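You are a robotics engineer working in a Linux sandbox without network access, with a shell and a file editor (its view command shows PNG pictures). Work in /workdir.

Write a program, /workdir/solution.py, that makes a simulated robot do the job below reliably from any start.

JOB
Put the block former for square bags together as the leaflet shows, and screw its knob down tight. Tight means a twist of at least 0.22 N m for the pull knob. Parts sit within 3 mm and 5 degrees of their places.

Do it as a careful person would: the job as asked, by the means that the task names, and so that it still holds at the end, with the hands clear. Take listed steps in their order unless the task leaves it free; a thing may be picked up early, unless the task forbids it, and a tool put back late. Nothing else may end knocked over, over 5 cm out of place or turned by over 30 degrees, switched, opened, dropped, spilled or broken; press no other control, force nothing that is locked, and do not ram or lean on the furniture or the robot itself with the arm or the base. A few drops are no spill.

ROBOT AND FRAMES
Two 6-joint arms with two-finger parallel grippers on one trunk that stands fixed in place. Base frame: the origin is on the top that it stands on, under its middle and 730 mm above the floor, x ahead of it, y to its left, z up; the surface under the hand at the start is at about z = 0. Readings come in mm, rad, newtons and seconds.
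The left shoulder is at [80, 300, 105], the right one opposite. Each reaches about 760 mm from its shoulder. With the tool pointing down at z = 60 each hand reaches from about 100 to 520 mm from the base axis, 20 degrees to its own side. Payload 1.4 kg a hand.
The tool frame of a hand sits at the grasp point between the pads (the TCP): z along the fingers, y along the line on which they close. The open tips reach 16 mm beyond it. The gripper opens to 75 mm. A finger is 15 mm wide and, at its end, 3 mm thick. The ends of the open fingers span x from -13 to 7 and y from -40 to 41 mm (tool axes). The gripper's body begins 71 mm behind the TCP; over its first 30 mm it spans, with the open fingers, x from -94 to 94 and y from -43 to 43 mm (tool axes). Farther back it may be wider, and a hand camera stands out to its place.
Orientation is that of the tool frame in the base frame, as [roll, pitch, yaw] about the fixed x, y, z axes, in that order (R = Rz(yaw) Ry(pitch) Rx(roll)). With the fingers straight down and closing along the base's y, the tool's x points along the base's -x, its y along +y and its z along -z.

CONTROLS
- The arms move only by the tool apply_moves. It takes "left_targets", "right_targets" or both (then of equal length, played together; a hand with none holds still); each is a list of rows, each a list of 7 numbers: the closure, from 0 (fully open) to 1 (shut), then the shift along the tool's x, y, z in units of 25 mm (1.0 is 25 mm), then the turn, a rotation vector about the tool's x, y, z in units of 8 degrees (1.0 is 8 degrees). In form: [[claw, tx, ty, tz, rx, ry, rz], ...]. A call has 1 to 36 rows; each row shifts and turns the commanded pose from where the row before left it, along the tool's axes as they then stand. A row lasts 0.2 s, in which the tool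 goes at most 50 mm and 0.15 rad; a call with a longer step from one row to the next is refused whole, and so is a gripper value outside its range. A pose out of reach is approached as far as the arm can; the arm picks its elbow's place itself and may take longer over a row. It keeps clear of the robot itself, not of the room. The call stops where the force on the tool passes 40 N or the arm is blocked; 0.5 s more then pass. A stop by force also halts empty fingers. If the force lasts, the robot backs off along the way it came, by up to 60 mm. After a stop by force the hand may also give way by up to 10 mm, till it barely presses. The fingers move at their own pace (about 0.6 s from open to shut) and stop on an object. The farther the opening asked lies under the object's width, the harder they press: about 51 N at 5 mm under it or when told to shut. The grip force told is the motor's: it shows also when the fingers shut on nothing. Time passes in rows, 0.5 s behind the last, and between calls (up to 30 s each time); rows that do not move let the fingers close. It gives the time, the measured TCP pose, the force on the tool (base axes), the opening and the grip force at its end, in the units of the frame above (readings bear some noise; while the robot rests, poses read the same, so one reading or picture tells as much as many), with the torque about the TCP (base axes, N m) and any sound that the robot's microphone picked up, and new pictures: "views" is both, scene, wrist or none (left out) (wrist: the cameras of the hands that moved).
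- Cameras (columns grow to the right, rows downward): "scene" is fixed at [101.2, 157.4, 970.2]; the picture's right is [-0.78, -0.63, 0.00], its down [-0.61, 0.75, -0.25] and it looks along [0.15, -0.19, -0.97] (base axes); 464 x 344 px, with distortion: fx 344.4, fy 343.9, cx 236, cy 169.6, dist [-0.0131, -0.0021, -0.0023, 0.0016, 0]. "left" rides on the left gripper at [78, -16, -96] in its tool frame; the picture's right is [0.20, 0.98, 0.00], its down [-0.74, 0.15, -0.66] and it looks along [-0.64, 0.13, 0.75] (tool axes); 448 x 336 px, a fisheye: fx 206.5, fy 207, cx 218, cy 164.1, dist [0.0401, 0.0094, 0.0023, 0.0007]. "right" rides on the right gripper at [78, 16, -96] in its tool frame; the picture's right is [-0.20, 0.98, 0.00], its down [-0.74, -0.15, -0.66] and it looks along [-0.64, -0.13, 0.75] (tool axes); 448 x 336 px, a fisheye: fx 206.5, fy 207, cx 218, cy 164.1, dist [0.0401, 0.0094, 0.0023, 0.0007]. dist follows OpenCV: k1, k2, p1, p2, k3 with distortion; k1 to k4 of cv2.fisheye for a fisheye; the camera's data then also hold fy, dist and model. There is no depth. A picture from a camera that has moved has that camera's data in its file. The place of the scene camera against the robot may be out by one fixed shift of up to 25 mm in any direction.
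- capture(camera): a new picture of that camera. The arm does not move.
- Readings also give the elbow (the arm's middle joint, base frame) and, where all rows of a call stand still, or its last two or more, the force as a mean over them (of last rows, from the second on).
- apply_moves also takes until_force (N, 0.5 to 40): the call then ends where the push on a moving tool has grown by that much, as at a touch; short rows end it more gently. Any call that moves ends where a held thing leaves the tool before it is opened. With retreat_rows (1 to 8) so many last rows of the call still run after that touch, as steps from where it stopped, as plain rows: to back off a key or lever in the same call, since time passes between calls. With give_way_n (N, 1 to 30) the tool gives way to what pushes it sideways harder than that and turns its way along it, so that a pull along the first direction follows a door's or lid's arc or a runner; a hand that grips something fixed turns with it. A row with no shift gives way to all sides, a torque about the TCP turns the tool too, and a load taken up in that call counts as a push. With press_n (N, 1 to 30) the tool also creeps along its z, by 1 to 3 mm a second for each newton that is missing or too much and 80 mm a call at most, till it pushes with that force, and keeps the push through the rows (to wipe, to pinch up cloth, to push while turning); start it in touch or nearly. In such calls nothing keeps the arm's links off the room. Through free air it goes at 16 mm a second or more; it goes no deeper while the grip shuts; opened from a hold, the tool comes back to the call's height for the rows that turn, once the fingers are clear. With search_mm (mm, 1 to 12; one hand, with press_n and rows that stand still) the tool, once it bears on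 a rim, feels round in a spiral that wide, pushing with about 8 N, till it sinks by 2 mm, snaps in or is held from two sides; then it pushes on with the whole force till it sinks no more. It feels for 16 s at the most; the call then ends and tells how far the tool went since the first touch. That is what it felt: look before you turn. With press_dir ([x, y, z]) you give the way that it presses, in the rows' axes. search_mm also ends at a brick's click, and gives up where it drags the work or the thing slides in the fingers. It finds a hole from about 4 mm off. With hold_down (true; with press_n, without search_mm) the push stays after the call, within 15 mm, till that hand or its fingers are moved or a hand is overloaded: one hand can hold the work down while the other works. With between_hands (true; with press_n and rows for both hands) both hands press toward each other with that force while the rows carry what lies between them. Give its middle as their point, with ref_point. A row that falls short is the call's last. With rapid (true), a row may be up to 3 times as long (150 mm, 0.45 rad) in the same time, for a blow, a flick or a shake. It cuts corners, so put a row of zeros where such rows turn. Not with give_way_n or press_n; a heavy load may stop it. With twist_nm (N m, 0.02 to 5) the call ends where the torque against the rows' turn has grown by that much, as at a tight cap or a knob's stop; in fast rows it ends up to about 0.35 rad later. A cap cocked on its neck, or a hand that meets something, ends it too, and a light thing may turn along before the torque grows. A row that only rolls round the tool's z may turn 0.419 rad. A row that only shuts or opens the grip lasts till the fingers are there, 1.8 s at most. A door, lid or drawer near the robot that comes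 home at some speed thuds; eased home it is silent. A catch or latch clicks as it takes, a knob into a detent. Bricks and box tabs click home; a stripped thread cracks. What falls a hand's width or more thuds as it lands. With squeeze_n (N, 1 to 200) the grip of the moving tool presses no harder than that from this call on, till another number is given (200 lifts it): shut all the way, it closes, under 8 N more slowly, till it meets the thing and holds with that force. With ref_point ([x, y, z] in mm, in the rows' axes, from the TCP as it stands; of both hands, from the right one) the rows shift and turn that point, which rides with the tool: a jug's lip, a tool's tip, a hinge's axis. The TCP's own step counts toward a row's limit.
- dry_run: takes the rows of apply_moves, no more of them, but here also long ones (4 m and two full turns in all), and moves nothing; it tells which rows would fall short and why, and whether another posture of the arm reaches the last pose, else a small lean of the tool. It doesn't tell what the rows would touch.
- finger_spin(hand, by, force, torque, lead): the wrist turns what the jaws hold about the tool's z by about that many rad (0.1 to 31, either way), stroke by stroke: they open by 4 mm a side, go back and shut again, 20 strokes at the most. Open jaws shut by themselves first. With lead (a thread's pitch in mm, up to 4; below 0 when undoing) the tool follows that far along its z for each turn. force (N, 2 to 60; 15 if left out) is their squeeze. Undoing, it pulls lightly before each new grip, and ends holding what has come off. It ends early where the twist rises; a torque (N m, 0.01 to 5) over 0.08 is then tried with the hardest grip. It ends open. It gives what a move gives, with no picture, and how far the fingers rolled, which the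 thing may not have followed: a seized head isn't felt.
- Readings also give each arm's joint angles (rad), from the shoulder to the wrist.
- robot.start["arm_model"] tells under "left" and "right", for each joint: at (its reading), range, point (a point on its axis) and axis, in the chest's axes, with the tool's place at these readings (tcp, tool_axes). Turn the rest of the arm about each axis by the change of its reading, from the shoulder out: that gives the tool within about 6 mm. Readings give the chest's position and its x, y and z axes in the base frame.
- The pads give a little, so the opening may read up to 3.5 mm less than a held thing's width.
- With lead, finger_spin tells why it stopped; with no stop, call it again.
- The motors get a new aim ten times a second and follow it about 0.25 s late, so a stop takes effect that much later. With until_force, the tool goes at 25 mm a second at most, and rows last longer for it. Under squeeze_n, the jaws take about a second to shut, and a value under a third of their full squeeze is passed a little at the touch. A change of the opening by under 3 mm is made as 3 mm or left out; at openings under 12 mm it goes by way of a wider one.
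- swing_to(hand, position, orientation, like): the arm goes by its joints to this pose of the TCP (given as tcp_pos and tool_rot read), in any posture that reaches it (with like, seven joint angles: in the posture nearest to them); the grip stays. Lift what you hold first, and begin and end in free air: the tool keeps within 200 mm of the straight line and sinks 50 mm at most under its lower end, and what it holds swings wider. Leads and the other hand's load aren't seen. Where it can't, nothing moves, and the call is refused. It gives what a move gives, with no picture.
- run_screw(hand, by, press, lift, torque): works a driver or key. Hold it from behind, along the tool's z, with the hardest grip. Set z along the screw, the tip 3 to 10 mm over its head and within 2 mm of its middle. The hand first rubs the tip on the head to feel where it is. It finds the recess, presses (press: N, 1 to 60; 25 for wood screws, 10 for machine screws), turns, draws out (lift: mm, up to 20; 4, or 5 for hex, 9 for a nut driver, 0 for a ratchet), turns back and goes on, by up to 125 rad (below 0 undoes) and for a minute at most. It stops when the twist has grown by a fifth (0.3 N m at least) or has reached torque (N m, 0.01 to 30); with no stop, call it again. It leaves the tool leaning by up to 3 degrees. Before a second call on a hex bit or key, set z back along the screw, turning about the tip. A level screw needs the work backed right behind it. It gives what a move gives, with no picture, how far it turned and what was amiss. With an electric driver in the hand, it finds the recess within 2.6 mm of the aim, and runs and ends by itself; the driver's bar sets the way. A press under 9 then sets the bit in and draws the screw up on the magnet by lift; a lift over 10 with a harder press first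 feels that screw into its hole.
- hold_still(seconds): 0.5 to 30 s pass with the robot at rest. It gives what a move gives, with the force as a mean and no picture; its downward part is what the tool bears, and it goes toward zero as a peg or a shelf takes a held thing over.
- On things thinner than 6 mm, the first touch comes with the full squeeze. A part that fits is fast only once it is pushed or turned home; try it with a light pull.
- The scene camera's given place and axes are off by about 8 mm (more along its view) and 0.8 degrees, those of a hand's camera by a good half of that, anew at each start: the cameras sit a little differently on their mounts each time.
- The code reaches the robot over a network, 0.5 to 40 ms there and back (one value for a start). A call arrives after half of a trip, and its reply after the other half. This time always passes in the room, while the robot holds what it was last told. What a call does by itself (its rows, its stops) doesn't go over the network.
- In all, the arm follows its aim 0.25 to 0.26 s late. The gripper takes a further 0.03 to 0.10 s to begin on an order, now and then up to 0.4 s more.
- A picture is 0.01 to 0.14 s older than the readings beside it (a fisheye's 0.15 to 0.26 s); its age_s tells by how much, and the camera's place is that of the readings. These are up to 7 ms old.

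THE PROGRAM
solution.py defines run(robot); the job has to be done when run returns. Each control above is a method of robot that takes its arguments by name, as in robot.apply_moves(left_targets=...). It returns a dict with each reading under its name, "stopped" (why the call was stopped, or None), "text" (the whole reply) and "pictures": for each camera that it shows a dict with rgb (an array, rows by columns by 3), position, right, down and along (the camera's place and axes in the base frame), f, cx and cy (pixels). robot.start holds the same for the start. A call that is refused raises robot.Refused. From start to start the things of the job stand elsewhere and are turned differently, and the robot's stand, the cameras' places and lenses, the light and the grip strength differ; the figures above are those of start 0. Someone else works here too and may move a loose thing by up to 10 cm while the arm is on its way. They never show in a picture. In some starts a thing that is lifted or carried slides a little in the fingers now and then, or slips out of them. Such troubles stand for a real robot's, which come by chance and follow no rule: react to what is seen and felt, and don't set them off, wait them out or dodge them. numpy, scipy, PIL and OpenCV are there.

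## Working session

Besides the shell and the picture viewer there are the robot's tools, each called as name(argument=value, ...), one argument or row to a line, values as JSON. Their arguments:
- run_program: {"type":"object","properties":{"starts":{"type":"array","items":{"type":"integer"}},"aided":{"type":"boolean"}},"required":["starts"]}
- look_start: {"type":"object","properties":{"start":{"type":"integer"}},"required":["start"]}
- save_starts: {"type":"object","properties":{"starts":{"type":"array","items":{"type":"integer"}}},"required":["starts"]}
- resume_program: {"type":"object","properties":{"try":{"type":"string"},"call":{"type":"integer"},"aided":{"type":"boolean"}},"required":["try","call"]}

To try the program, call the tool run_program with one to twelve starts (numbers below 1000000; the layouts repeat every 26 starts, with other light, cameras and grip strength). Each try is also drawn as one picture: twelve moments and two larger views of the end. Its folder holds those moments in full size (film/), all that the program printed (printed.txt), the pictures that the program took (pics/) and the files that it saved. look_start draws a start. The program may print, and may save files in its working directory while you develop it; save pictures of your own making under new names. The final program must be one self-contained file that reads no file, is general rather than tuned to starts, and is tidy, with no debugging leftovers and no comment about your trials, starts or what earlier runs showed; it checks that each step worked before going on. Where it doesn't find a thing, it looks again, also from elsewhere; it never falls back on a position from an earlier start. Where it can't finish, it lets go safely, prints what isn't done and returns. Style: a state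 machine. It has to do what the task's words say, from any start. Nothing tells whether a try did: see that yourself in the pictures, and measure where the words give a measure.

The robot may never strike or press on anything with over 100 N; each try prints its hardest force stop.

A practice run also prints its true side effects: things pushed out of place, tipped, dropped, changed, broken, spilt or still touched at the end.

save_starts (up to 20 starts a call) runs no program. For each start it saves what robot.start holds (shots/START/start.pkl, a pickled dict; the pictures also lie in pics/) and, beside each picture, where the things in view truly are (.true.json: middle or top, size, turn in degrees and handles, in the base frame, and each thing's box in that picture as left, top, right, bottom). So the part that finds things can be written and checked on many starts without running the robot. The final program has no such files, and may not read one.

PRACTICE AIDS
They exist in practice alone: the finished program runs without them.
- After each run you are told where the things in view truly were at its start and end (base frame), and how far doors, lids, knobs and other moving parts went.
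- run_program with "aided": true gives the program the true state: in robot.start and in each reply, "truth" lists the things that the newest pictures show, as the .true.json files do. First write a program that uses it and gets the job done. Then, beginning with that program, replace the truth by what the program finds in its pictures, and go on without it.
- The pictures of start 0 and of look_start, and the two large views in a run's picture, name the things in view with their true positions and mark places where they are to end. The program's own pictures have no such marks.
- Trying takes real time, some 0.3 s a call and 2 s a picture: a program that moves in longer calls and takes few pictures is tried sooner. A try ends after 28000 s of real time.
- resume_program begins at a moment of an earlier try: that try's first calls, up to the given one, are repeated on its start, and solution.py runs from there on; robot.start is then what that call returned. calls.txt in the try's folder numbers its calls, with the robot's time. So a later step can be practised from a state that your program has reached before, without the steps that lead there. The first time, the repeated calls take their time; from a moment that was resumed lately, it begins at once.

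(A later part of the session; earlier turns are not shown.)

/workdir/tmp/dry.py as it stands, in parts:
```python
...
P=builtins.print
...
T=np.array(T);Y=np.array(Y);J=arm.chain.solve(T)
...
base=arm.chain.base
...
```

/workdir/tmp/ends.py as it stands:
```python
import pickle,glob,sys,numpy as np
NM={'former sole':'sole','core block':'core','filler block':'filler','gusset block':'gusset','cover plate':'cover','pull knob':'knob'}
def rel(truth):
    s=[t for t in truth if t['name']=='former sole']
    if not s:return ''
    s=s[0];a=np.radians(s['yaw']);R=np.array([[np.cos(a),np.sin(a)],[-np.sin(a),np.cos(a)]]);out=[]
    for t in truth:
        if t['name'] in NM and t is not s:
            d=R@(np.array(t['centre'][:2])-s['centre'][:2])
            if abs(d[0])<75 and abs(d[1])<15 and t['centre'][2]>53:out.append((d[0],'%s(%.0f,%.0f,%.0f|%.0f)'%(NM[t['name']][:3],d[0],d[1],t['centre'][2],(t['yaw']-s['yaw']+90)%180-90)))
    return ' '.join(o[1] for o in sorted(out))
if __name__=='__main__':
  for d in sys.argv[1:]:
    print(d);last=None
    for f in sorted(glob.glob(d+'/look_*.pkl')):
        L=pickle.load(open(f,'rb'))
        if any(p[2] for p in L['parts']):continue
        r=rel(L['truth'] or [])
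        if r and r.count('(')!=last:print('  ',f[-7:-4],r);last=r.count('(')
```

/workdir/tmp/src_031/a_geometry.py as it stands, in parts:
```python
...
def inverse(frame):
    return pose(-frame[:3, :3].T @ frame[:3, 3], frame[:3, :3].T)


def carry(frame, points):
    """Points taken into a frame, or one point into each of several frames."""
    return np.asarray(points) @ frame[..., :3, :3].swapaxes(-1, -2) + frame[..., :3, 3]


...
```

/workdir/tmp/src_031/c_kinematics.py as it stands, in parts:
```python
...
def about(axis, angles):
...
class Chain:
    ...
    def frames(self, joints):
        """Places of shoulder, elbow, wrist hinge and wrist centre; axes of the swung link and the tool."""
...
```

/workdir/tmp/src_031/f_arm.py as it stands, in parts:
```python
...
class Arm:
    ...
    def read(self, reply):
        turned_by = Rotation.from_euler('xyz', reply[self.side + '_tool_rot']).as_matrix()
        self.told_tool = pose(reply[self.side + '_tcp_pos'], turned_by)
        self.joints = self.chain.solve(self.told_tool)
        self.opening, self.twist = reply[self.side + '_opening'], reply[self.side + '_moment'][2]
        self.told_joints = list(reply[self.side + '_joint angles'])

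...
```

```bash
cd /workdir && sed -n 290,560p src/j_job.py
```

```text
    def over_seat(self, height, offset=(0.0, 0.0), squared=0.0):
        """The tool pose that holds the part this far over its seat, and this far along and aside."""
        return self.seat_frame(squared) @ shift(*offset, height) @ self.seat_turn @ inverse(self.part.frame)

    def aim(self):
        kind, toward_camera = self.part.kind, (self.seat_turn @ inverse(self.part.frame))[:2, 0]
        if kind in OUTWARD:
            return AIMS[self.misses] + (OUTWARD[kind], 0)
        return 1.4 * AIMS[self.misses] + CORE_ALLOWANCE * toward_camera * (kind == 'core')

    def bring(self):
        """Hold the part beside its seat, where one picture shows both."""
        arm, seat = self.arm, SEATS[self.move.seat]
        room = Room(self.scene, arm)

        def ease(offset):
            joints = np.nan_to_num(arm.solve(self.over_seat(seat.slide + 12, offset)))
            return min(arm.chain.slack(joints), 0.15) + min(room.clearance(joints[None], arm.opening, self.part)[0, 0], 15) / 100

        beside = max((0, 60.0), (0, -60.0), key=ease)
        self.scene.jostle(1.5, 1.0)
        sights = []
        for height in (seat.slide + 30, seat.slide + 12):
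            self.travel(arm, arm.eased(self.over_seat(height, beside)))
            sights.append(self.check_load())
        if not any(map(self.scene.former_in, sights)):
            raise Trouble('the former is not seen where it should be')
        arm.creep([self.over_seat(seat.slide + 26, offset) for offset in (beside, self.aim())], pace=14.0)
        return self.align

    def align(self):
        arm, seat = self.arm, SEATS[self.move.seat]
        arm.creep([self.over_seat(seat.slide + 14, self.aim())])
        for _ in range(6):
            arm.settle(self.over_seat(seat.slide + GAP, self.aim()), 0.5, self.foot())
            if self.check_load().former_missed:
                return self.try_again
            if arm.miss(self.over_seat(seat.slide + GAP, self.aim()), self.foot()) < 0.8:
                break
        return self.start_thread if seat.kind == 'knob' else self.insert

    def foot(self):
        """The middle of the held part's lower end, in the tool frame."""
        return (self.part.frame @ inverse(self.seat_turn))[:3, 3]

    def height_left(self):
        return carry(self.arm.tool(), self.foot())[2] - SEATS[self.move.seat].place[2, 3]

    def has_entered(self):
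        """Whether the held part is down in its guide, and neither on its rim nor beside it."""
        if self.move.seat in (None, 'sole'):
            return False
        seat, foot = SEATS[self.move.seat], carry(inverse(self.seat_frame()) @ self.arm.tool(), self.foot())
        beside = length(foot[:2]) > (5 if seat.kind in OUTWARD else 12)
        return not beside and foot[2] < seat.slide - (-1 if seat.kind == 'knob' else 12)

    def insert(self):
        """Feel the part in, slide it down, and on the way steer it to its place on the sole."""
        arm, seat, foot = self.arm, SEATS[self.move.seat], self.foot()
        entry = seat.slide - np.array([2, 7, 12, 18])
        heights = [*entry[entry > 5], *np.arange(entry[-1] - 13, 8, -13.0), 3, -2, -7]
        depths = [seat.slide - height for height in heights if height < self.height_left() + 2]
        poses = [self.over_seat(seat.slide - depth, self.aim() * np.interp(depth, (8, 25), (1, 0)),
                                np.interp(depth / seat.slide, (0.25, 0.8), (0, 1))) for depth in depths]
        lead, feeling = arm.lead.copy(), sum(depth <= 18 for depth in depths)
        if not feeling or arm.creep(poses[:feeling], foot, 4.0, 0.001, 2.0):
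            arm.creep(poses[feeling:], foot, 5.0, 0.002)
        if 4 < self.height_left() < seat.slide - 8:
            arm.relax()
            tool, left = arm.tool(), self.height_left()
            arm.creep([shift(z=-drop) @ tool for drop in np.linspace(6, left + 6, int(left / 10) + 2)], foot, 8.0, 0.0)
        arm.lead[:] = lead
        if self.height_left() < seat.slide - 12:
            self.scene.jostle(2.0, 1.5)
            self.scene.look(arm)
        return self.release if self.has_entered() else self.try_again

    def try_again(self):
        self.misses += 1
        tool, rise = self.arm.tool(), max(SEATS[self.move.seat].slide - self.height_left(), 0) + 10
        self.arm.creep([shift(z=height) @ tool for height in np.arange(rise, 0, -18)[::-1]])
        self.scene.jostle(3.0, 2.0)
        if self.misses >= len(AIMS):
            raise Trouble(f'the {self.part.kind} does not go in')
        return self.bring

    # Screwing the knob down
    def on_knob(self, angle, height=None):
        """The tool pose that holds the knob, turned by this angle about the stud."""
        height = max(SEATS['knob'].slide - 0.5 - THREAD_PITCH * self.wound / (2 * np.pi), 0) if height is None else height
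        return self.seat_frame() @ upright(0, 0, angle, height) @ self.seat_turn @ self.grip

    def knob_angle(self):
        return yaw_of(inverse(self.seat_frame()) @ self.arm.tool() @ inverse(self.seat_turn @ self.grip))

    def strokes(self, arm):
        """The clockwise strokes, as runs of angles, that an arm can make with ease."""
        angles = np.arange(360, -360, -6) * DEG
        joints = np.nan_to_num(arm.solve(np.array([self.on_knob(angle) for angle in angles])))
        gaps = Room(self.scene, arm, self.scene.loose(), with_other=False).clearance(joints, KNOB_OPENING)[:, 0]
        able = (arm.chain.slack(joints) > 0.09) & (gaps > 10)
        return [angles[run] for run in np.split(np.arange(len(able)), np.flatnonzero(np.diff(able)) + 1) if able[run[0]]]

    def longest_stroke(self):
        options = [(arm, run) for arm in (self.arm, self.arm.other) for run in self.strokes(arm) if len(run) > 5]
        if not options:
            raise Trouble('the knob cannot be turned where the former stands')
        return max(options, key=lambda option: min(len(option[1]), STROKE))

    def swing(self):
        """The middle part of the stroke in which the hand now is."""
        now = self.knob_angle()
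        run = min(self.strokes(self.arm), key=lambda run: np.abs(run - now).min(), default=np.array([now]))
        spare = max(len(run) - STROKE, 0) // 2
        return run[spare:len(run) - spare]

    def start_thread(self):
        """Set the knob on the stud and turn it; if the thread has taken, it holds against a light pull."""
        arm, top, aim = self.arm, SEATS['knob'].slide, pose(self.seat_frame()[:3, :2] @ self.aim())
        self.grip, self.wound = inverse(self.part.frame), 0.0
        arm.creep([aim @ self.on_knob(0, top + gap) for gap in (2, -1, -3)], learning=0.001, pace=2.0)
        angles = np.linspace(0, min(self.swing()[-1], -20 * DEG), 12)
        arm.sweep([aim @ self.on_knob(angle, top - 1) for angle in angles], push=4.0)
        arm.relax()
        before = arm.tool()
        arm.creep([shift(z=7) @ before], learning=0.0)
        if arm.tool()[2, 3] - before[2, 3] > 4.0:
            return self.try_again
        arm.creep([before], learning=0.0)
        self.let_knob_go()
        self.scene.let_go(arm, 'knob')
        self.grip, self.wound = KNOB_GRIP, -angles[-1]
        return self.wind

    def reach_knob(self):
        """Come back, with open jaws, to the knob that stands on the stud."""
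        self.grip = KNOB_GRIP
        self.arm, angles = self.longest_stroke()
        arm, angle = self.arm, angles[len(angles) // 2]
        self.park(arm.other)
        arm.set_opening(KNOB_OPENING)
        self.travel(arm, arm.eased(self.on_knob(angle) @ shift(z=-HOVER)))
        self.scene.jostle(3.0, 3.0)
        if not self.scene.former_in(self.scene.look(arm)):
            raise Trouble('the former is not seen where it should be')
        if not arm.creep([self.on_knob(angle) @ shift(z=-back) for back in (NEAR, 20, 10, 2)], give=7.0):
            raise Trouble('the hand met something on its way to the knob')
        return self.wind

    def let_knob_go(self):
        self.arm.relax()
        self.arm.set_opening(KNOB_OPENING)
        self.arm.get_in_step()

    def grip_knob(self, angle):
        """Swing the open jaws back round the knob, see where the former now stands, and shut them."""
        arm = self.arm
        now = angle - (angle - self.knob_angle() + 1) % (2 * np.pi) + 1
        arm.sweep([shift(z=2) @ self.on_knob(each) for each in np.linspace(now, angle, 14)])
        self.scene.jostle(2.0, 3.0)
        if not self.scene.former_in(self.scene.look(arm)):
            raise Trouble('the former is not seen under the hand')
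        arm.settle(self.on_knob(angle), 1.5, np.zeros(3))
        arm.set_opening(0.0)
        if abs(arm.opening - self.move.grasp.width) > 3:
            raise Trouble('the jaws did not shut on the knob')

    def wind(self):
        """One stroke of the knob, bearing down in the last turns; a growing twist means that it is home."""
        arm, angles = self.arm, self.swing()
        push = np.interp(self.wound / (2 * np.pi), (2, 4), (3.0, 13.0))
        if len(angles) <= min(len(self.longest_stroke()[1]), STROKE) / 2:
            self.back_off(arm)
            return self.reach_knob
        self.grip_knob(angles[0])
        try:
            for run, options in ((angles[:3], {}), (angles[2:], {'twist_nm': 0.14})):
                arm.sweep([self.on_knob(angle) for angle in run], push, **options)
                snug = arm.twist > IDLE_TWIST + 0.14
                if snug:
                    break
        except Stopped:
            snug = True
        self.wound += max(abs(wrap(angles[0] - self.knob_angle())), 15 * DEG)
        self.let_knob_go()
        if self.wound > 2 * np.pi * (SEATS['knob'].slide / THREAD_PITCH + 4):
            raise Trouble('the knob turns without coming down')
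        return self.tighten if snug else self.wind

    def tighten(self):
        """Bearing down keeps the former from turning along until the twist is high enough."""
        arm, angles = self.arm, self.swing()
        angle, push = angles[len(angles) // 3], 10.0
        self.grip_knob(angle)
        for count in range(12):
            arm.sweep([self.on_knob(angle - step * DEG) for step in range(4)], push)
            angle -= 3 * DEG
            if arm.twist > IDLE_TWIST + TIGHT_TWIST or count > 3 and arm.twist < IDLE_TWIST + 0.08:
                break
            push = min(push + 2.5, 25.0)
        self.twist = arm.twist - IDLE_TWIST
        self.let_knob_go()
        if self.twist < TIGHT_TWIST:
            return self.wind
        self.back_off(arm)
        self.scene.jostle(2.0, 3.0)
        self.scene.look(arm)
        return self.finish

    # When something has gone wrong
    def recover(self):
        """Find out whether the hand still holds its part, and get it free of things."""
        arm, part = self.arm, self.part
        self.scene.shaken = True
        arm.get_in_step()
        if not part:
            return self.seek
        self.planner.shun(self.move, 3.0)
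        if arm.load:
            arm.set_opening(0.0)
            if arm.opening > self.move.grasp.width - 8:
                return self.release if self.has_entered() else self.put_away
            print(f'the {part.kind} has slipped out of the hand')
            self.scene.let_go(arm)
            if self.scene.seated and footprint_gap(FORMER, self.scene.seated['sole'].frame, part.middle()) < 5:
                self.scene.forget(part)
        arm.relax()
        arm.set_opening(self.move.grasp.opening)
        self.back_off(arm)
        return self.review

    def put_away(self):
        self.move = self.planner.put_away(self.part, self.arm, self.move.grasp)
        self.arm.creep([shift(z=15) @ self.arm.tool()])
        return self.set_down

    def review(self):
        """Look from several sides at where the part should be; if it is not seen there, it is not there."""
        scene, part, seen = self.scene, self.part, False
        self.focus = part.middle()
        if scene.seated:
            scene.jostle(3.0, 2.0)
        for _ in range(4):
            sight = self.look_at(self.focus)
            seen |= sight is not None and part.sight is sight
            if not scene.missing() and (seen or part not in scene.parts):
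                break
        if not seen:
            scene.forget(part)
        return self.plan

    def abandon(self):
        """Nothing else works: lower what the hand holds until it bears, and let go."""
        arm, tool = self.arm, self.arm.tool()
        if arm.load and tool[2, 3] > 25:
            arm.creep([shift(z=-drop) @ tool for drop in np.arange(8, tool[2, 3] - 15, 8)], give=6.0)
        arm.relax()
        arm.set_opening(FULL_OPENING)
        self.back_off(arm)

    def finish(self):
        for arm in (self.arm, self.arm.other):
            self.park(arm)


def run(robot):
    job = Job(robot)
    job.run(job.survey)
```

```bash
cd /workdir && cat tmp/dry.py tmp/dry3.py; cat devload.py; cat tmp/dev_stub.py; cat tmp/sm.py tmp/lg.py tmp/plan.py
```

```text
exec(open('/workdir/devload.py').read());exec(open('/workdir/devhooks.py').read())
import re
np.set_printoptions(precision=1,suppress=True,linewidth=200)
def say(*a):pass
P=builtins.print
job,st=load_job('033_start94',322);arm=job.rig.arms[1];arm.errors[:]=0
D=pickle.load(open('runs/034_start94/dry.pkl','rb'));T=[];Y=[]
for marks,rep,g,g2 in D:
    if 'every row' in rep:T.append(marks[-1]);Y.append(0);continue
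    if 'body' not in rep:continue
    r=int(re.search(r'\(row (\d+)',rep)[1])
    T.append(marks[r-1]);Y.append(1)
    if r>6:T.append(marks[r-2]);Y.append(0)
T=np.array(T);Y=np.array(Y);J=arm.chain.solve(T)
C,R=arm.balls(J,63.)
base=arm.chain.base
gb=(np.linalg.norm(C[:,:,None]-np.array([(*base[:2],z) for z in(15,60,105)]),axis=3).min(2)-R-68)
gp=(np.abs(C[...,:2]).max(2)-R-np.where(C[...,2]<110,50,36))
nearb=gb.min(1)<gp.min(1)
if __name__=='__main__':
  for name,m,g in(('base',nearb,gb),('post',~nearb,gp)):
    P(name,m.sum(),Y[m].sum())
    for lo in range(-30,70,8):
        k=m&(g.min(1)>=lo)&(g.min(1)<lo+8);P('  ',lo,k.sum(),Y[k].sum(),collections.Counter(g.argmin(1)[k&(Y==1)].tolist()).most_common(4))
  P(hand_balls('right',63).shape)
exec(open('/workdir/tmp/dry.py').read().split("if __name__")[0])
P(collections.Counter(int(re.search(r'\(row (\d+)',d[1])[1]) for d in D if 'body' in d[1]))
B=[]
for marks,rep,g,g2 in D:
    if 'body' in rep:
        r=int(re.search(r'\(row (\d+)',rep)[1]);s=float(re.search(r'short by ([\d.]+)',rep)[1])
        if r>6:B.append(shift(z=s)@marks[r-1])
B=np.array(B);JB=arm.chain.solve(B)
if __name__=='__main__':
  for t,j in list(zip(B,JB))[:45]:
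    (sh,el,hi,wr),sw,ax=arm.chain.frames(j)
    P('base in tool',carry(inverse(t),base+(0,0,60)).round(),'sh',carry(inverse(t),sh).round(),'r %.0f z %.0f'%(length(t[:2,3]-base[:2]),t[2,3]),'post %.0f'%length(t[:2,3]),(j/DEG).round())
import glob,pickle,sys,time
sys.path.insert(0,'/workdir')
for _f in sorted(glob.glob('/workdir/src/*.py')):exec(compile(open(_f).read(),_f,'exec'))
np.set_printoptions(linewidth=200,suppress=True,precision=2)
NM={'former sole':'sole','core block':'core','filler block':'filler','gusset block':'gusset','cover plate':'cover','pull knob':'knob'}
from mont import mont
PAL=dict(table=(160,90,30),sole=(255,255,255),core=(90,190,255),filler=(30,30,200),gusset=(0,200,0),cover=(0,255,255),knob=(255,0,255))
def classim(p):return sum(v[...,None]*np.float32(PAL[k]) for k,v in p.shares.items()).astype(np.uint8)
exec(open('/workdir/devload.py').read())
exec(open('/workdir/devhooks.py').read())
exec(open('/workdir/tmp/exp.py').read())
import sys,re,glob
for run in sorted(sum([glob.glob('/workdir/runs/%s*'%a) for a in sys.argv[1:]],[])):
    out=[];n=0;miss=0;tight=0
    for l in open(run+'/log.txt'):
        l=l.rstrip();m=re.match(r'\[(\d+) t\d+\] +(.*)',l)
        if not m:out.append(l[:150]);continue
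        c,t=m[1],m[2]
        if t.startswith('>> the') and 'takes' in t:
            w=t.split();out.append('%s:%s%s%s'%(c,w[2][0],w[6][:3].upper(),'' if 'seat' in t else '~'))
        elif t.startswith('>>'):out.append('\n   %s %s'%(c,t[3:130].replace('the commanded pose is now the measured one','')))
        elif t.startswith('REPLY') and 'torque grew' not in t and 'held thing left' not in t:out.append('\n   %s %s'%(c,t[:140]))
        elif t.startswith(('REACH','CRASH')):out.append('\n   %s %s'%(c,t[:300]))
        elif t=='STATE try_again':out.append('miss')
        elif t=='STATE tighten':out.append('T')
        elif t=='STATE wind':n+=1
        elif t.startswith(('STATE seek','STATE reach_knob','STATE put_away','STATE abandon')):out.append(t[6:])
        elif t.startswith('real'):out.append('(%s, %d strokes)'%(t,n))
    print('==',run.split('/')[-1],' '.join(out))
import sys,re
run,a,b=sys.argv[1],int(sys.argv[2]),int(sys.argv[3]);w=int(sys.argv[4]) if len(sys.argv)>4 else 200
skip=sys.argv[5] if len(sys.argv)>5 else 'creep|settle'
for l in open('/workdir/runs/%s/log.txt'%run):
    m=re.match(r'\[(\d+) ',l)
    if m and a<=int(m[1])<=b and not re.search(skip,l):print(l.rstrip()[:w])
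exec(open('/workdir/tmp/surv.py').read().split("if __name__")[0])
D=dict(start=pickle.load(open('shots/0/start.pkl','rb')))
def make(s):
    r=R();r.start=D['start'];rig=Rig(r);sc=Scene(rig)
    for a in rig.arms:a.joints=a.posture(-35,230,335,42)
    sc.cluttered[:]=False
    for t in LAY[s]:
        F=upright(*t['centre'][:2],t['yaw']*DEG)
        if t['name']=='leaflet':sc.leaflet=F;sc.wall=F@shift(y=130)
        elif t['name'] in NM:p=Part(NM[t['name']],F);rig.belief.enrol(p,doubt_on_table(1,1));sc.parts.append(p)
        else:sc.cluttered|=(np.abs(carry(inverse(F),TABLE_CELLS))[...,:2]<(135,105)).all(-1)
    return rig,sc
def desc(g):
    z=g.tool[:3,2];return 'l%.0f%s%s'%(np.degrees(np.arccos(-z[2]))*-np.sign(g.tool[2,0]),'x' if abs(g.tool[0,1])>.7 else '','n' if g.opening-g.width<14 else '')
def go(s):
    rig,sc=make(s);P=Planner(sc);t=time.time();out=[]
    try:
        P.choose_site();out.append('site %s %.0f (%.1fs)'%(P.site[:2,3],yaw_of(P.site)/DEG,time.time()-t))
        for _ in range(25):
            todo=[x.kind for n,x in SEATS.items() if n not in sc.seated]
            if not todo:break
            m=P.next_move(todo[0]);c=P.pick_costs(m.part)[rig.arms.index(m.arm),[g is m.grasp for g in grasps_for(m.part.kind)].index(True)]
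            out.append('%s%s:%s%s c%.0f'%('' if m.seat else 'RELAY ',m.part.kind[:3],m.arm.side[0],desc(m.grasp),c))
            if m.seat:m.part.frame=P.site@SEATS[m.seat].place;m.part.seat=m.seat;sc.seated[m.seat]=m.part
            else:m.part.frame=m.spot
    except Trouble as e:out.append('TROUBLE '+str(e))
    print(s,' | '.join(out),'%.0fs'%(time.time()-t),flush=True)
if __name__=='__main__':
    from multiprocessing import Pool
    Pool(2).map(go,[int(a) for a in sys.argv[1:]] or range(26),1)
```

```bash
cd /workdir && cat devhooks.py; cat src/c_kinematics.py
```

```text
import os,builtins
_T0=time.time();_LAY=pickle.load(open('/workdir/tmp/layouts.pkl','rb'))
DEV=dict(n=0,truth=None,t=0,calls=0,save=True,verbose=True)
def say(*a):
    with open('log.txt','a') as f:builtins.print('[%d t%.0f]'%(DEV['calls'],DEV['t']),*a,file=f)
def print(*a):say('>>',*a)
_call=Rig.call
def call(self,control,**k):
    r=_call(self,control,**k);DEV['calls']+=1;DEV['t']=r['t'];DEV['last']=r
    if r.get('pictures') and r.get('truth') is not None:DEV['truth']=r['truth']
    if 'out of reach' in r['text']:say('REACH',[l for l in r['text'].split('\n') if 'reach' in l])
    if r['stopped'] or r.get('sound') or r.get('sounds') or 'heard' in r['text'] or 'sound' in r['text']:say('REPLY',control,r['stopped'],[l for l in r['text'].split('\n') if 'heard' in l])
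    return r
Rig.call=call
_follow=Scene.follow;_locate=Sight.locate
def locate(self,*a,**k):
    m=_locate(self,*a,**k);DEV['m']=m;return m
Sight.locate=locate
def follow(self,sight,part,cs):
    DEV['m']=None;res=_follow(self,sight,part,cs);m=DEV['m']
    if m is not None and (part.holder or part.seat or m.range<260):DEV.setdefault('log',[]).append('%s%s%s s%.2f c%.2f u%.0f'%(part.kind[:3],'*' if part.holder else '=' if part.seat else '','' if part.sight is sight else ' FAIL',m.support,m.colour,m.surprise))
    return res
Scene.follow=follow
_admit=Scene.admit
def admit(self,sight,kind,m,cs):
    b=list(self.parts);_admit(self,sight,kind,m,cs);p=self.parts[-1]
    if p.match is m:DEV.setdefault('log',[]).append('%s %s%s up%s s%.2f c%.2f r%.0f'%('RE' if p in b else 'NEW',kind[:3],p.middle().round().astype(int).tolist(),p.frame[2,:3].round(1).tolist(),m.support,m.colour,m.range))
Scene.admit=admit
_forget=Scene.forget
def forget(self,part):say('  FORGET',part.kind,part.middle().round(),part.seat);_forget(self,part)
Scene.forget=forget
_ff=Scene.find_former
def find_former(self,s,cs,*a):
    b=self.seated['sole'].frame;_ff(self,s,cs,*a)
    if b is not self.seated['sole'].frame or not self.former_in(s):say('  FIND_FORMER',self.former_in(s),step_between(b,self.seated['sole'].frame)*[1,1,1,57,57,57])
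Scene.find_former=find_former
_look=Scene.look;_pic=Arm.picture
def picture(self):
    p=_pic(self);DEV['pic']=p;return p
Arm.picture=picture
def draw(scene,s,rgb):
    im=cv2.resize(np.ascontiguousarray(rgb[...,::-1]),None,fx=2,fy=2,interpolation=cv2.INTER_CUBIC)
    im=np.clip(im*min(2.5,140/max(np.median(im),1)),0,255).astype(np.uint8)
    for p in scene.parts:
        v=EdgeView(s,p.shape,s.frame_of(p),scene.bodies(s,p)+[s.own_hand()])
        for x in v.pixels:cv2.circle(im,tuple(int(round((c*2+.5)*4)) for c in x),4,(0,255,0) if p.sight is s else (0,0,255),-1,cv2.LINE_AA,2)
    return im
def look(self,arm,search=False):
    DEV['log']=[];s=_look(self,arm,search);DEV['n']+=1
    if DEV['save']:cv2.imwrite('dbg_%03d.jpg'%DEV['n'],draw(self,s,DEV['pic']['rgb']),[cv2.IMWRITE_JPEG_QUALITY,85])
    extra=''
    if DEV.get('dump',True):pickle.dump(dict(pic=DEV['pic'],cast=arm.cast,opening=arm.opening,mount=arm.mount(),camera=s.camera(),parts=[(p.kind,s.frame_of(p),p.holder is arm,p.seat,p.sight is s) for p in self.parts],truth=DEV['truth']),open('look_%03d.pkl'%DEV['n'],'wb'))
    if arm.load is not None and DEV['truth'] and JOB.move.seat not in(None,'sole') and SEATS[JOB.move.seat].anchor in self.seated:
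        an=self.seated[SEATS[JOB.move.seat].anchor]
        def tr(p):
            c=[t for t in DEV['truth'] if NM.get(t['name'])==p.kind]
            return min(c,key=lambda t:length(p.middle()-t['centre'])) if c else None
        a,b=tr(an),tr(arm.load)
        if a and b and length((arm.load.middle()-an.middle())[:2])<130:
            Rm=an.frame[:3,:3].T;dy=a['yaw']*DEG-yaw_of(an.frame);Rt=Rm@rotation((0,0,-wrap(dy,SYMMETRY[an.kind])))
            extra='est %s yaw %.1f | true %s yaw %.0f tilt %s'%((Rm@(arm.load.middle()-an.middle())).round(1),wrap(yaw_of(arm.load.where())-yaw_of(an.frame),np.pi)/DEG,(Rt@(np.array(b['centre'])-a['centre'])).round(1),(b['yaw']-a['yaw']+90)%180-90,b['tilt'])
    if DEV['verbose']:say('look',DEV['n'],arm.side[0],', '.join(DEV['log']),extra)
    return s
Scene.look=look
_settle=Arm.settle
def settle(self,goal,tol,point):
    DEV['gl']=[];DEV['point']=point;_settle(self,goal,tol,point)
    if DEV['verbose']:say('  settle miss %.1f'%self.miss(goal,point),' '.join('%g,%g,%g'%tuple(g) for g in DEV['gl']))
Arm.settle=settle
_creep=Arm.creep;_glide=Arm.glide
def glide(self,goal,*a,**k):
    _glide(self,goal,*a,**k);p=DEV.get('point',np.zeros(3));DEV.setdefault('gl',[]).append((carry(self.tool(),p)-carry(self.tool(goal),p)).round(1).tolist())
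Arm.glide=glide
def creep(self,poses,point=np.zeros(3),*a,**k):
    DEV['gl']=[];DEV['point']=point;r=_creep(self,poses,point,*a,**k)
    if DEV['verbose']:say('  creep',r,len(poses),' '.join('%g,%g,%g'%tuple(g) for g in DEV['gl']))
    return r
Arm.creep=creep
_send=Arm.send;JL=[]
def send(self,rows,**k):
    b=self.joints;r=_send(self,rows,**k);JL.append(dict(side=self.side,before=b,after=self.joints,cmd=self.chain.solve(self.command),rows=len(rows),load=self.load and self.load.kind,tau=self.chain.gravity(self.joints),call=DEV['calls'],force=r[self.side+'_force'],moment=r[self.side+'_moment']));return r
Arm.send=send

import types
_mod=types.ModuleType('devjob');sys.modules['devjob']=_mod
for _k,_v in list(globals().items()):
    if isinstance(_v,type) and _k in('Job','Rig','Arm','Chain','Belief','Scene','Part','Planner','Shape','Grasp','Move','Seat','Match','EdgeView','Picture','Sight'):
        _v.__module__='devjob';setattr(_mod,_k,_v)
class _P(pickle.Pickler):
    def persistent_id(self,o):
        if o is DEV.get('robot'):return 'robot'
        if isinstance(o,Sight):return 'none'
        if isinstance(o,Picture):return 'overview'
        if isinstance(o,Shape):
            for k,v in SHAPES.items():
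                if v is o:return 'shape:'+k
class _U(pickle.Unpickler):
    def persistent_load(self,i):
        if i.startswith('shape:'):return SHAPES[i[6:]]
        if i=='overview':return Picture(DEV['overview'],colour_cast(DEV['overview']['rgb']))
        return DEV['robot'] if i=='robot' else None
def load_job(name,call,robot=None):
    DEV['robot']=robot or object();f=sorted(glob.glob('/workdir/runs/%s/job_%03d_*.pkl'%(name,call)))[-1]
    DEV['overview']=pickle.load(open('/workdir/runs/%s/overview.pkl'%name,'rb'))
    job,state,n=_U(open(f,'rb')).load();DEV['calls']=call;DEV['n']=n
    return job,getattr(job,state)
_step=Job.step
def step(self,state):
    DEV['steps']=DEV.get('steps',0)+1
    if state.__name__!='survey':_P(open('job_%03d_%03d_%s.pkl'%(DEV['calls'],DEV['steps'],state.__name__),'wb')).dump((self,state.__name__,DEV['n']))
    if DEV['verbose']:say('STATE',state.__name__)
    nxt=_step(self,state);n=state.__name__
    if n=='insert' and self.arm.load:say('  inserted',self.part.kind,'left %.1f'%self.height_left(),'misses',self.misses)
    if n in('release','inspect','tighten') and self.scene.seated:say('  MISFIT',' '.join('%s%s'%(k[:1]+SEATS[k].kind[:3],self.scene.misfit(k).round(1).tolist()) for k in self.scene.seated if k!='sole'),'| TRUE',rel(DEV['truth'] or []))
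    if n in('wind','tighten'):say('  wound %.0f twist %.2f'%(self.wound/DEG,self.twist))
    return nxt
exec(open('/workdir/tmp/ends.py').read().split("if __name__")[0])
Job.step=step
def begin(robot):
    global JOB
    DEV['robot']=robot
    if robot.start['t']>0.5:
        name,call=open('/workdir/tmp/resume.txt').read().split()[:2];JOB,state=load_job(name,int(call),robot)
    else:
        JOB=Job(robot);state=JOB.survey;DEV['overview']=robot.start['pictures']['scene']
    pickle.dump(DEV['overview'],open('overview.pkl','wb'))
    return JOB,state
def run(robot):
    job,state=begin(robot)
    try:job.run(state)
    except Exception:
        import traceback;say('CRASH',traceback.format_exc());raise
    finally:pickle.dump(JL,open('joints.pkl','wb'))
    say('real %.0f s cpu %.0f'%(time.time()-_T0,time.process_time()))
# ----------------------------------------------------------------------------
# Kinematics of one arm, as its motors read it; every function takes batches
# ----------------------------------------------------------------------------
MOVING_JOINTS = [0, 1, 3, 4, 5, 6]
FINGERS_DOWN = np.diag([-1.0, 1.0, -1.0])


def about(axis, angles):
    angles = np.asarray(angles, float)
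    result = np.zeros(angles.shape + (3, 3))
    a, b = (axis + 1) % 3, (axis + 2) % 3
    result[..., axis, axis] = 1
    result[..., a, a] = result[..., b, b] = np.cos(angles)
    result[..., b, a] = np.sin(angles)
    result[..., a, b] = -np.sin(angles)
    return result


def aimed(position, heading, lean):
    """A tool pose with level jaws, whose fingers lean from straight down toward the heading."""
    return pose(position, about(2, heading) @ about(1, -lean) @ FINGERS_DOWN)


class Chain:
    """Base turn, three parallel hinges, a side swing and a roll, measured from the arm model."""

    def __init__(self, model, chest):
        at = np.array(model['at'])[MOVING_JOINTS]
        points = np.array(model['point'])[MOVING_JOINTS] + chest
        axes = np.array(model['axis'])[MOVING_JOINTS]
        self.limits = np.array(model['range'])[MOVING_JOINTS]
        self.sign = -np.sign(axes[0, 2])
        self.base = points[0] * (1, 1, 0)
        wrist = points[5] + axes[5] * ((points[4] - points[5]) @ axes[5])
        heading = about(2, -self.sign * at[0])
        spots = [self.base, points[1], points[2], points[3], wrist]
        hinges = np.r_[0, np.cumsum(at[1:4])]
        self.links = np.array([(heading @ about(1, hinge)).T @ (end - start) * (1, 0, 1)
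                               for hinge, start, end in zip(hinges, spots, spots[1:])])
        self.slants = np.arctan2(self.links[1:3, 0], self.links[1:3, 2])
        self.straight = self.slants[0] - self.slants[1]
        self.reach = np.zeros(3)
        self.reach = self.forward(at)[:3, :3].T @ (np.array(model['tcp']) + chest - wrist)

    def frames(self, joints):
        """Places of shoulder, elbow, wrist hinge and wrist centre; axes of the swung link and the tool."""
        joints = np.asarray(joints, float)
        heading = about(2, -self.sign * joints[..., 0])
        hinges = np.cumsum(joints[..., 1:4], -1)
        spots = [self.base + heading @ self.links[0]]
        for index in range(3):
            spots.append(spots[-1] + (heading @ about(1, hinges[..., index])) @ self.links[index + 1])
        swung = heading @ about(1, hinges[..., 2] - np.pi) @ about(0, self.sign * (joints[..., 4] - np.pi / 2))
        return spots, swung, swung @ about(2, self.sign * joints[..., 5]) @ FINGERS_DOWN

    def forward(self, joints):
        spots, _, tool = self.frames(joints)
        result = np.zeros(tool.shape[:-2] + (4, 4))
        result[..., :3, :3], result[..., :3, 3], result[..., 3, 3] = tool, spots[3] + tool @ self.reach, 1
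        return result

    def solve(self, tools):
        """Joint angles for tool poses, whatever the joints' limits; NaN where out of reach."""
        tools = np.asarray(tools, float)
        wrist = tools[..., :3, 3] - tools[..., :3, :3] @ self.reach - self.base
        heading = np.arctan2(wrist[..., 1], wrist[..., 0])
        rest = about(2, -heading) @ tools[..., :3, :3] @ FINGERS_DOWN
        swing = np.arcsin(np.clip(-rest[..., 1, 2], -1, 1))
        last = np.arctan2(rest[..., 0, 2], rest[..., 2, 2]) + np.pi
        roll = np.arctan2(rest[..., 1, 0], rest[..., 1, 1])
        hinge = (about(2, -heading) @ wrist[..., None])[..., 0] - about(1, last) @ self.links[3] - self.links[0]
        span = np.hypot(hinge[..., 0], hinge[..., 2])
        upper, fore = np.linalg.norm(self.links[1:3], axis=1)
        with np.errstate(invalid='ignore'):
            bend = np.arccos((span ** 2 - upper ** 2 - fore ** 2) / (2 * upper * fore))
        first = (np.arctan2(hinge[..., 0], hinge[..., 2]) - self.slants[0]
                 - np.arctan2(fore * np.sin(bend), upper + fore * np.cos(bend)))
        second = bend + self.straight
        return np.stack([-self.sign * heading, first, second, wrap(last - first - second),
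                         np.pi / 2 + self.sign * swing, self.sign * roll], -1)

    def slack(self, joints):
        """How far, in rad, the nearest joint is from an end of its range; a nearly straight elbow has little left."""
        room = np.minimum(joints - self.limits[:, 0], self.limits[:, 1] - joints).min(-1)
        room = np.minimum(room, (joints[..., 2] - self.straight) ** 2 / 3)
        return np.where(np.isnan(room), -1.0, room)

    def gravity(self, joints):
        """Rough torques of the arm's own weight about its joints, in N m."""
        (shoulder, elbow, hinge, wrist), swung, tool = self.frames(joints)
        lumps = [(1.2, (shoulder + elbow) / 2), (1.0, (elbow + hinge) / 2), (0.85, wrist),
                 (0.7, wrist + tool @ (9.0, 0.0, 70.0))]
        across = about(2, -self.sign * np.asarray(joints)[..., 0])[..., 1]
        axes = [(shoulder, across, 0), (elbow, across, 1), (hinge, across, 2), (wrist, self.sign * swung[..., 0], 3)]
        torques = [sum((np.cross(centre - point, -9.81e-3 * mass * UP) * axis).sum(-1) for mass, centre in lumps[first:])
                   for point, axis, first in axes]
        return np.stack([0 * torques[0]] + torques + [0 * torques[0]], -1)
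```

```bash
cd /workdir && export OMP_NUM_THREADS=1; cat > tmp/dry4.py <<'E'
exec(open('/workdir/tmp/dry3.py').read().split("if __name__=='__main__':\n  for t,j")[0])
P(len(B),len(T),Y.sum(), arm.chain.base, arm.chain.links, arm.chain.reach)
for t,j in list(zip(B,JB))[:70]:
    (sh,el,hi,wr),sw,ax=arm.chain.frames(j)
    P('sh',carry(inverse(t),sh).round(),'el',carry(inverse(t),el).round(),'tcp',(t[:3,3]).round(),'lean %.0f'%(np.degrees(np.arccos(-t[2,2]))),(j/DEG).round())
E
python3 tmp/dry4.py 2>&1 | cut -c1-170
```

```text
Counter({10: 73, 9: 70, 12: 47, 11: 47, 8: 45, 7: 5})
287 1187 287 [  60.  -299.8    0. ] [[ 20.    0.  104.8]
 [ -0.    0.  264.1]
 [-60.    0.  245. ]
 [  0.   -0.   74.1]] [ 43.9   0.  166.3]
sh [ 43. -89. -78.] el [ -39. -257. -265.] tcp [ 194. -342.   74.] lean 36 [  6. -46. 146.  66. 124.  74.]
sh [  -1. -106.  -36.] el [  52. -232. -262.] tcp [ 187. -289.   80.] lean 6 [-14. -38. 140.  71.  90.  68.]
sh [  16. -112.  -34.] el [  10. -246. -262.] tcp [  58. -165.   74.] lean 11 [ 86. -32. 138.  71. 101.  73.]
sh [ 46. 113. -48.] el [   3.  248. -270.] tcp [  45. -156.   65.] lean 21 [ 87. -27. 138.  68.  69. -70.]
sh [  30. -126.  -90.] el [ -26. -242. -321.] tcp [  87. -141.   33.] lean 22 [ 88. -27. 145.  55. 111.  71.]
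sh [ 40. 107. -34.] el [  98.  206. -272.] tcp [ 121. -180.   73.] lean 3 [ 75. -28. 137.  69.  87. -54.]
sh [144.  14. -82.] el [ 180.   65. -338.] tcp [ 236. -239.   93.] lean 26 [ 12. -34. 137.  53.  80.  -9.]
sh [ 48.  84. -50.] el [  58.  230. -269.] tcp [ 176. -343.   74.] lean 20 [-26. -40. 141.  69.  73. -59.]
sh [46. 74. -2.] el [  95.  210. -223.] tcp [ 149. -241.  113.] lean 13 [ 36. -39. 132.  80.  80. -54.]
sh [ 55.  60. -43.] el [  80.  221. -251.] tcp [ 105. -200.   88.] lean 24 [ 53. -47. 141.  73.  70. -54.]
sh [ 78.  63. -65.] el [  79.  222. -276.] tcp [ 193. -328.   81.] lean 30 [-31. -42. 142.  65.  64. -49.]
sh [-45. 131. -79.] el [ -18.  238. -319.] tcp [   5. -150.   30.] lean 5 [132. -24. 146.  58.  95. -87.]
sh [ 44.  87. -42.] el [ 102.  204. -272.] tcp [ 152. -377.   70.] lean 8 [-33. -34. 140.  69.  83. -52.]
sh [  58. -107.  -74.] el [  21. -240. -299.] tcp [  34. -152.   49.] lean 23 [111. -28. 142.  60. 113.  62.]
sh [ 43.  90. -49.] el [  76.  220. -277.] tcp [ 185. -297.   67.] lean 13 [  4. -36. 141.  68.  79. -57.]
sh [  14. -122.  -39.] el [ 123. -188. -270.] tcp [ 102. -163.   77.] lean 12 [ 44. -25. 137.  69.  78.  53.]
sh [141.  17. -71.] el [ 193.   -9. -328.] tcp [ 208. -238.   32.] lean 6 [ 29. -10. 136.  56.  96.  -2.]
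sh [ 26. 131. -89.] el [ -72.  248. -304.] tcp [  77. -135.   40.] lean 29 [ 69. -27. 144.  57.  61. -79.]
sh [-96. 105. -34.] el [-132.  236. -261.] tcp [ 220. -270.   78.] lean 4 [  29.  -32.  139.   71.   94. -112.]
sh [ 80.  69. -72.] el [  24.  249. -257.] tcp [ 198. -254.  104.] lean 41 [-11. -48. 141.  67.  53. -59.]
sh [  49.  -62. -112.] el [  39. -235. -312.] tcp [ 195. -295.   34.] lean 34 [ 26. -46. 155.  54. 121.  50.]
sh [ 44. -87. -38.] el [  10. -248. -244.] tcp [ 116. -191.   88.] lean 24 [ 75. -40. 138.  74. 113.  70.]
sh [-103.  115.  -86.] el [-101.  232. -323.] tcp [  81. -118.   40.] lean 11 [ 106.  -28.  148.   57.  100. -111.]
sh [ 53. -50. -65.] el [ 156. -147. -288.] tcp [ 105. -209.   52.] lean 11 [ 60. -41. 147.  65.  96.  33.]
sh [ 53.  62. -28.] el [ 125.  188. -249.] tcp [ 162. -323.   91.] lean 14 [-12. -42. 138.  74.  80. -45.]
sh [ 115.  -34. -104.] el [ 170.  -59. -361.] tcp [ 228. -355.   84.] lean 33 [-19. -46. 145.  48.  93.  13.]
sh [ 31. -96. -29.] el [ -30. -253. -232.] tcp [ 182. -322.  100.] lean 25 [  1. -43. 137.  77. 113.  81.]
sh [  54.   88. -137.] el [  12.  225. -359.] tcp [ 230. -354.   41.] lean 40 [-34. -45. 156.  41.  61. -49.]
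sh [111.  68. -60.] el [ 180.   91. -314.] tcp [ 206. -314.   38.] lean 3 [  3. -13. 137.  59.  91. -23.]
sh [ 37.  91. -88.] el [ -64.  257. -268.] tcp [ 200. -311.   57.] lean 38 [-32. -40. 148.  64.  53. -77.]
sh [-65. 127. -90.] el [  -4.  237. -321.] tcp [ 185. -184.   35.] lean 15 [ 73. -25. 148.  56. 105. -90.]
sh [  -6. -105.  -31.] el [ -46. -253. -246.] tcp [  47. -173.   84.] lean 14 [ 93. -40. 139.  74. 103.  86.]
sh [-68. 109. -43.] el [ -49.  251. -265.] tcp [ 187. -378.   71.] lean 7 [ -6. -33. 142.  70.  97. -94.]
sh [ 71.  67. -70.] el [  29.  247. -259.] tcp [  38. -164.  103.] lean 41 [ 72. -54. 143.  68.  56. -59.]
sh [ 60. -43. -83.] el [ 176. -100. -314.] tcp [ 157. -316.   26.] lean 4 [-17. -33. 150.  59.  92.  24.]
sh [ 29. -93. -18.] el [  62. -229. -242.] tcp [  51. -181.  103.] lean 14 [ 87. -42. 135.  76.  98.  63.]
sh [  96.  -41. -110.] el [ 148. -118. -357.] tcp [ 207. -374.   59.] lean 30 [-20. -45. 149.  48. 102.  21.]
sh [ -83. -121.  -83.] el [ -47. -242. -315.] tcp [  89. -128.   43.] lean 13 [ 53. -28. 148.  58.  77.  99.]
sh [ 45. 338. -86.] el [ -69.  246. -306.] tcp [71. 67. 45.] lean 24 [ 84.  21.  98.  58.  66. -81.]
sh [ -4. 137. -44.] el [ -35.  249. -281.] tcp [  51. -143.   61.] lean 11 [ 98. -25. 138.  67.  79. -83.]
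sh [  22.  127. -104.] el [ -92.  246. -311.] tcp [  20. -138.   30.] lean 33 [ 85. -27. 148.  53.  57. -79.]
sh [ 48. -80. -36.] el [  60. -231. -253.] tcp [ 143. -213.   97.] lean 23 [ 52. -47. 139.  72. 107.  60.]
sh [  34.  102. -100.] el [-106.  255. -263.] tcp [ 115. -158.   49.] lean 44 [ 35. -31. 148.  62.  46. -83.]
sh [ 120.   80. -186.] el [  42.  157. -427.] tcp [ 80. -58.  30.] lean 39 [ 74. -24. 151.  20.  67. -23.]
sh [  24.  120. -106.] el [ -86.  247. -310.] tcp [ 100. -136.   42.] lean 35 [ 57. -34. 149.  53.  57. -77.]
sh [ 63. 124. -66.] el [ 115.  179. -319.] tcp [ 100. -147.   38.] lean 1 [ 88. -16. 139.  58.  91. -49.]
sh [ 47.  89. -67.] el [ -57.  257. -242.] tcp [ 172. -379.   88.] lean 38 [-64. -45. 143.  72.  53. -80.]
sh [ 32. -92. -20.] el [  -5. -250. -228.] tcp [ 177. -276.  107.] lean 22 [ 19. -44. 135.  78. 110.  76.]
sh [  52.   85. -117.] el [  -1.  244. -321.] tcp [ 208. -345.   33.] lean 36 [-40. -37. 153.  50.  57. -56.]
sh [121.  68. -96.] el [ 130.  152. -346.] tcp [ 150. -143.   54.] lean 22 [ 52. -26. 141.  50.  74. -29.]
sh [ 44. 107. -76.] el [ -26.  252. -285.] tcp [  85. -151.   61.] lean 30 [ 64. -35. 143.  62.  62. -71.]
sh [23. 89. -5.] el [ 103.  205. -229.] tcp [  53. -189.  111.] lean 8 [111. -40. 133.  79.  89. -54.]
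sh [ 138.   52. -117.] el [ 123.  153. -361.] tcp [ 30. -95.  98.] lean 40 [ 85. -39. 142.  44.  68. -22.]
sh [120.  45. -49.] el [ 182.   95. -301.] tcp [ 206. -244.   93.] lean 17 [ 20. -32. 134.  62.  84. -20.]
sh [100.  69. -84.] el [ 103.  196. -315.] tcp [ 221. -257.   92.] lean 34 [  1. -44. 142.  56.  67. -38.]
sh [ 97. 269. -91.] el [ -77.  256. -289.] tcp [61. 19. 99.] lean 41 [ 77.   3. 110.  56.  50. -74.]
sh [ 35. 118. -30.] el [ 108.  199. -271.] tcp [  67. -159.   73.] lean 3 [105. -22. 135.  69.  92. -54.]
sh [  50.  -88. -107.] el [  34. -227. -331.] tcp [  46. -146.   47.] lean 31 [107. -45. 151.  52. 113.  54.]
sh [ 67.  74. -36.] el [ 154.  153. -273.] tcp [ 129. -200.   74.] lean 5 [ 64. -30. 138.  69.  87. -36.]
sh [ 33.  97. -31.] el [  19.  245. -249.] tcp [ 176. -248.   96.] lean 20 [ 21. -42. 137.  73.  74. -70.]
sh [  8. 136. -88.] el [-157.  234. -269.] tcp [  76. -133.   43.] lean 40 [ 58. -22. 144.  62.  50. -96.]
sh [-45. 128. -60.] el [ -11.  244. -295.] tcp [  82. -140.   63.] lean 8 [105. -32. 143.  64.  96. -85.]
sh [ 48. -74. -28.] el [  58. -232. -240.] tcp [ 115. -202.  105.] lean 24 [ 68. -49. 137.  76. 108.  61.]
sh [ 133.   61. -117.] el [ 130.  132. -371.] tcp [ 143. -112.   83.] lean 34 [ 59. -37. 142.  43.  75. -23.]
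sh [ 25. 121. -37.] el [ 124.  186. -273.] tcp [  42. -157.   78.] lean 9 [122. -26. 137.  69.  99. -52.]
sh [ 72. -96. -98.] el [ 102. -176. -348.] tcp [  58. -147.   24.] lean 12 [ 89. -26. 146.  50.  99.  44.]
sh [-78. 113. -76.] el [ -62.  244. -305.] tcp [  91. -135.   56.] lean 12 [ 104.  -36.  148.   61.   99. -100.]
sh [ 81. -77. -90.] el [ 152. -123. -341.] tcp [  39. -153.   39.] lean 12 [ 90. -31. 146.  53.  90.  32.]
sh [ 47. -80. -72.] el [ -20. -256. -257.] tcp [ 130. -189.   72.] lean 34 [ 83. -44. 145.  68. 123.  71.]
sh [ 83.  71. -76.] el [ 134.  161. -319.] tcp [ 140. -192.   36.] lean 11 [ 52. -25. 143.  58.  80. -36.]
```

```bash
cd /workdir && export OMP_NUM_THREADS=1; cat > tmp/dry5.py <<'E'
exec(open('/workdir/tmp/dry3.py').read().split("if __name__=='__main__':\n  for t,j")[0])
from scipy.optimize import least_squares,minimize
near=np.linalg.norm(B[:,:2,3]-base[:2],axis=1)<np.linalg.norm(B[:,:2,3],axis=1)-40
B=B[near];JB=JB[near];P(len(B))
def seg(p,a,b):
    d=b-a;t=np.clip(((p-a)*d).sum(-1)/np.maximum((d*d).sum(-1),1e-9),0,1);return np.linalg.norm(p-a-t[...,None]*d,axis=-1)
def feats(J,Tt,x):
    (sh,el,hi,wr),sw,ax=arm.chain.frames(J)
    across=about(2,-arm.chain.sign*J[:,0])[...,1]
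    hb,Rb,Ls,Rs,Ru, z0,rb, cx,cy,cz,rc, fz,fy,rf=x
    H=[((-44,0,z),rb) for z in np.linspace(-166,z0,6)]+[((cx,cy,cz),rc)]+[((-44*(-z-0)/70 if z<0 else 0,s*fy,z),rf) for z in np.linspace(-60,fz,4) for s in(1,-1)]
    c=np.array([h[0] for h in H],float);r=np.array([h[1] for h in H])
    c=Tt[:,None,:3,3]+c@Tt[:,:3,:3].transpose(0,2,1)
    g=np.stack([seg(c,base,base+(0,0,hb))-Rb,seg(c,(sh-Ls*across)[:,None],(sh+Ls*across)[:,None])-Rs,seg(c,sh[:,None],el[:,None])-Ru],-1)-r[:,None]
    return g
best=None
rng=np.random.default_rng(0)
for k in range(25):
    x0=np.array([60,50,20,45,30,-90,50,78,16,-96,20,10,35,12.])+rng.normal(size=14)*8
    r=least_squares(lambda x:np.r_[feats(JB,B,x).min((1,2)),0.03*(x-x0)],x0,loss='soft_l1',f_scale=3)
    if best is None or r.cost<best.cost:best=r
x=best.x;P(x);e=feats(JB,B,x);m=e.min((1,2));P(np.percentile(m,[1,5,25,50,75,95,99]))
P(collections.Counter(map(tuple,np.array(np.unravel_index(e.reshape(len(e),-1).argmin(1),e.shape[1:])).T.tolist())).most_common())
g=feats(J,T,x).min((1,2))
for lo in range(-20,40,4):
    k=(g>=lo)&(g<lo+4)&nearb;P(lo,k.sum(),Y[k].sum())
E
python3 tmp/dry5.py 2>&1 | cut -c1-250
```

```text
Counter({10: 73, 9: 70, 12: 47, 11: 47, 8: 45, 7: 5})
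163
[ 53.3  86.8  74.7  23.   48.6 -11.7  51.5  92.5  18.7 -88.8   2.5 -29.7  28.6  33.5]
[-13.5  -8.3  -2.9   0.2   2.5   7.5  14. ]
[((14, 0), 36), ((13, 0), 34), ((6, 0), 27), ((6, 2), 23), ((14, 2), 11), ((13, 2), 10), ((6, 1), 9), ((5, 0), 7), ((7, 0), 2), ((10, 0), 1), ((11, 0), 1), ((8, 0), 1), ((1, 2), 1)]
-20 4 3
-16 15 13
-12 44 32
-8 90 60
-4 112 48
0 139 32
4 91 12
8 63 9
12 62 5
16 48 2
20 40 7
24 33 2
28 26 0
32 20 0
36 7 0
```

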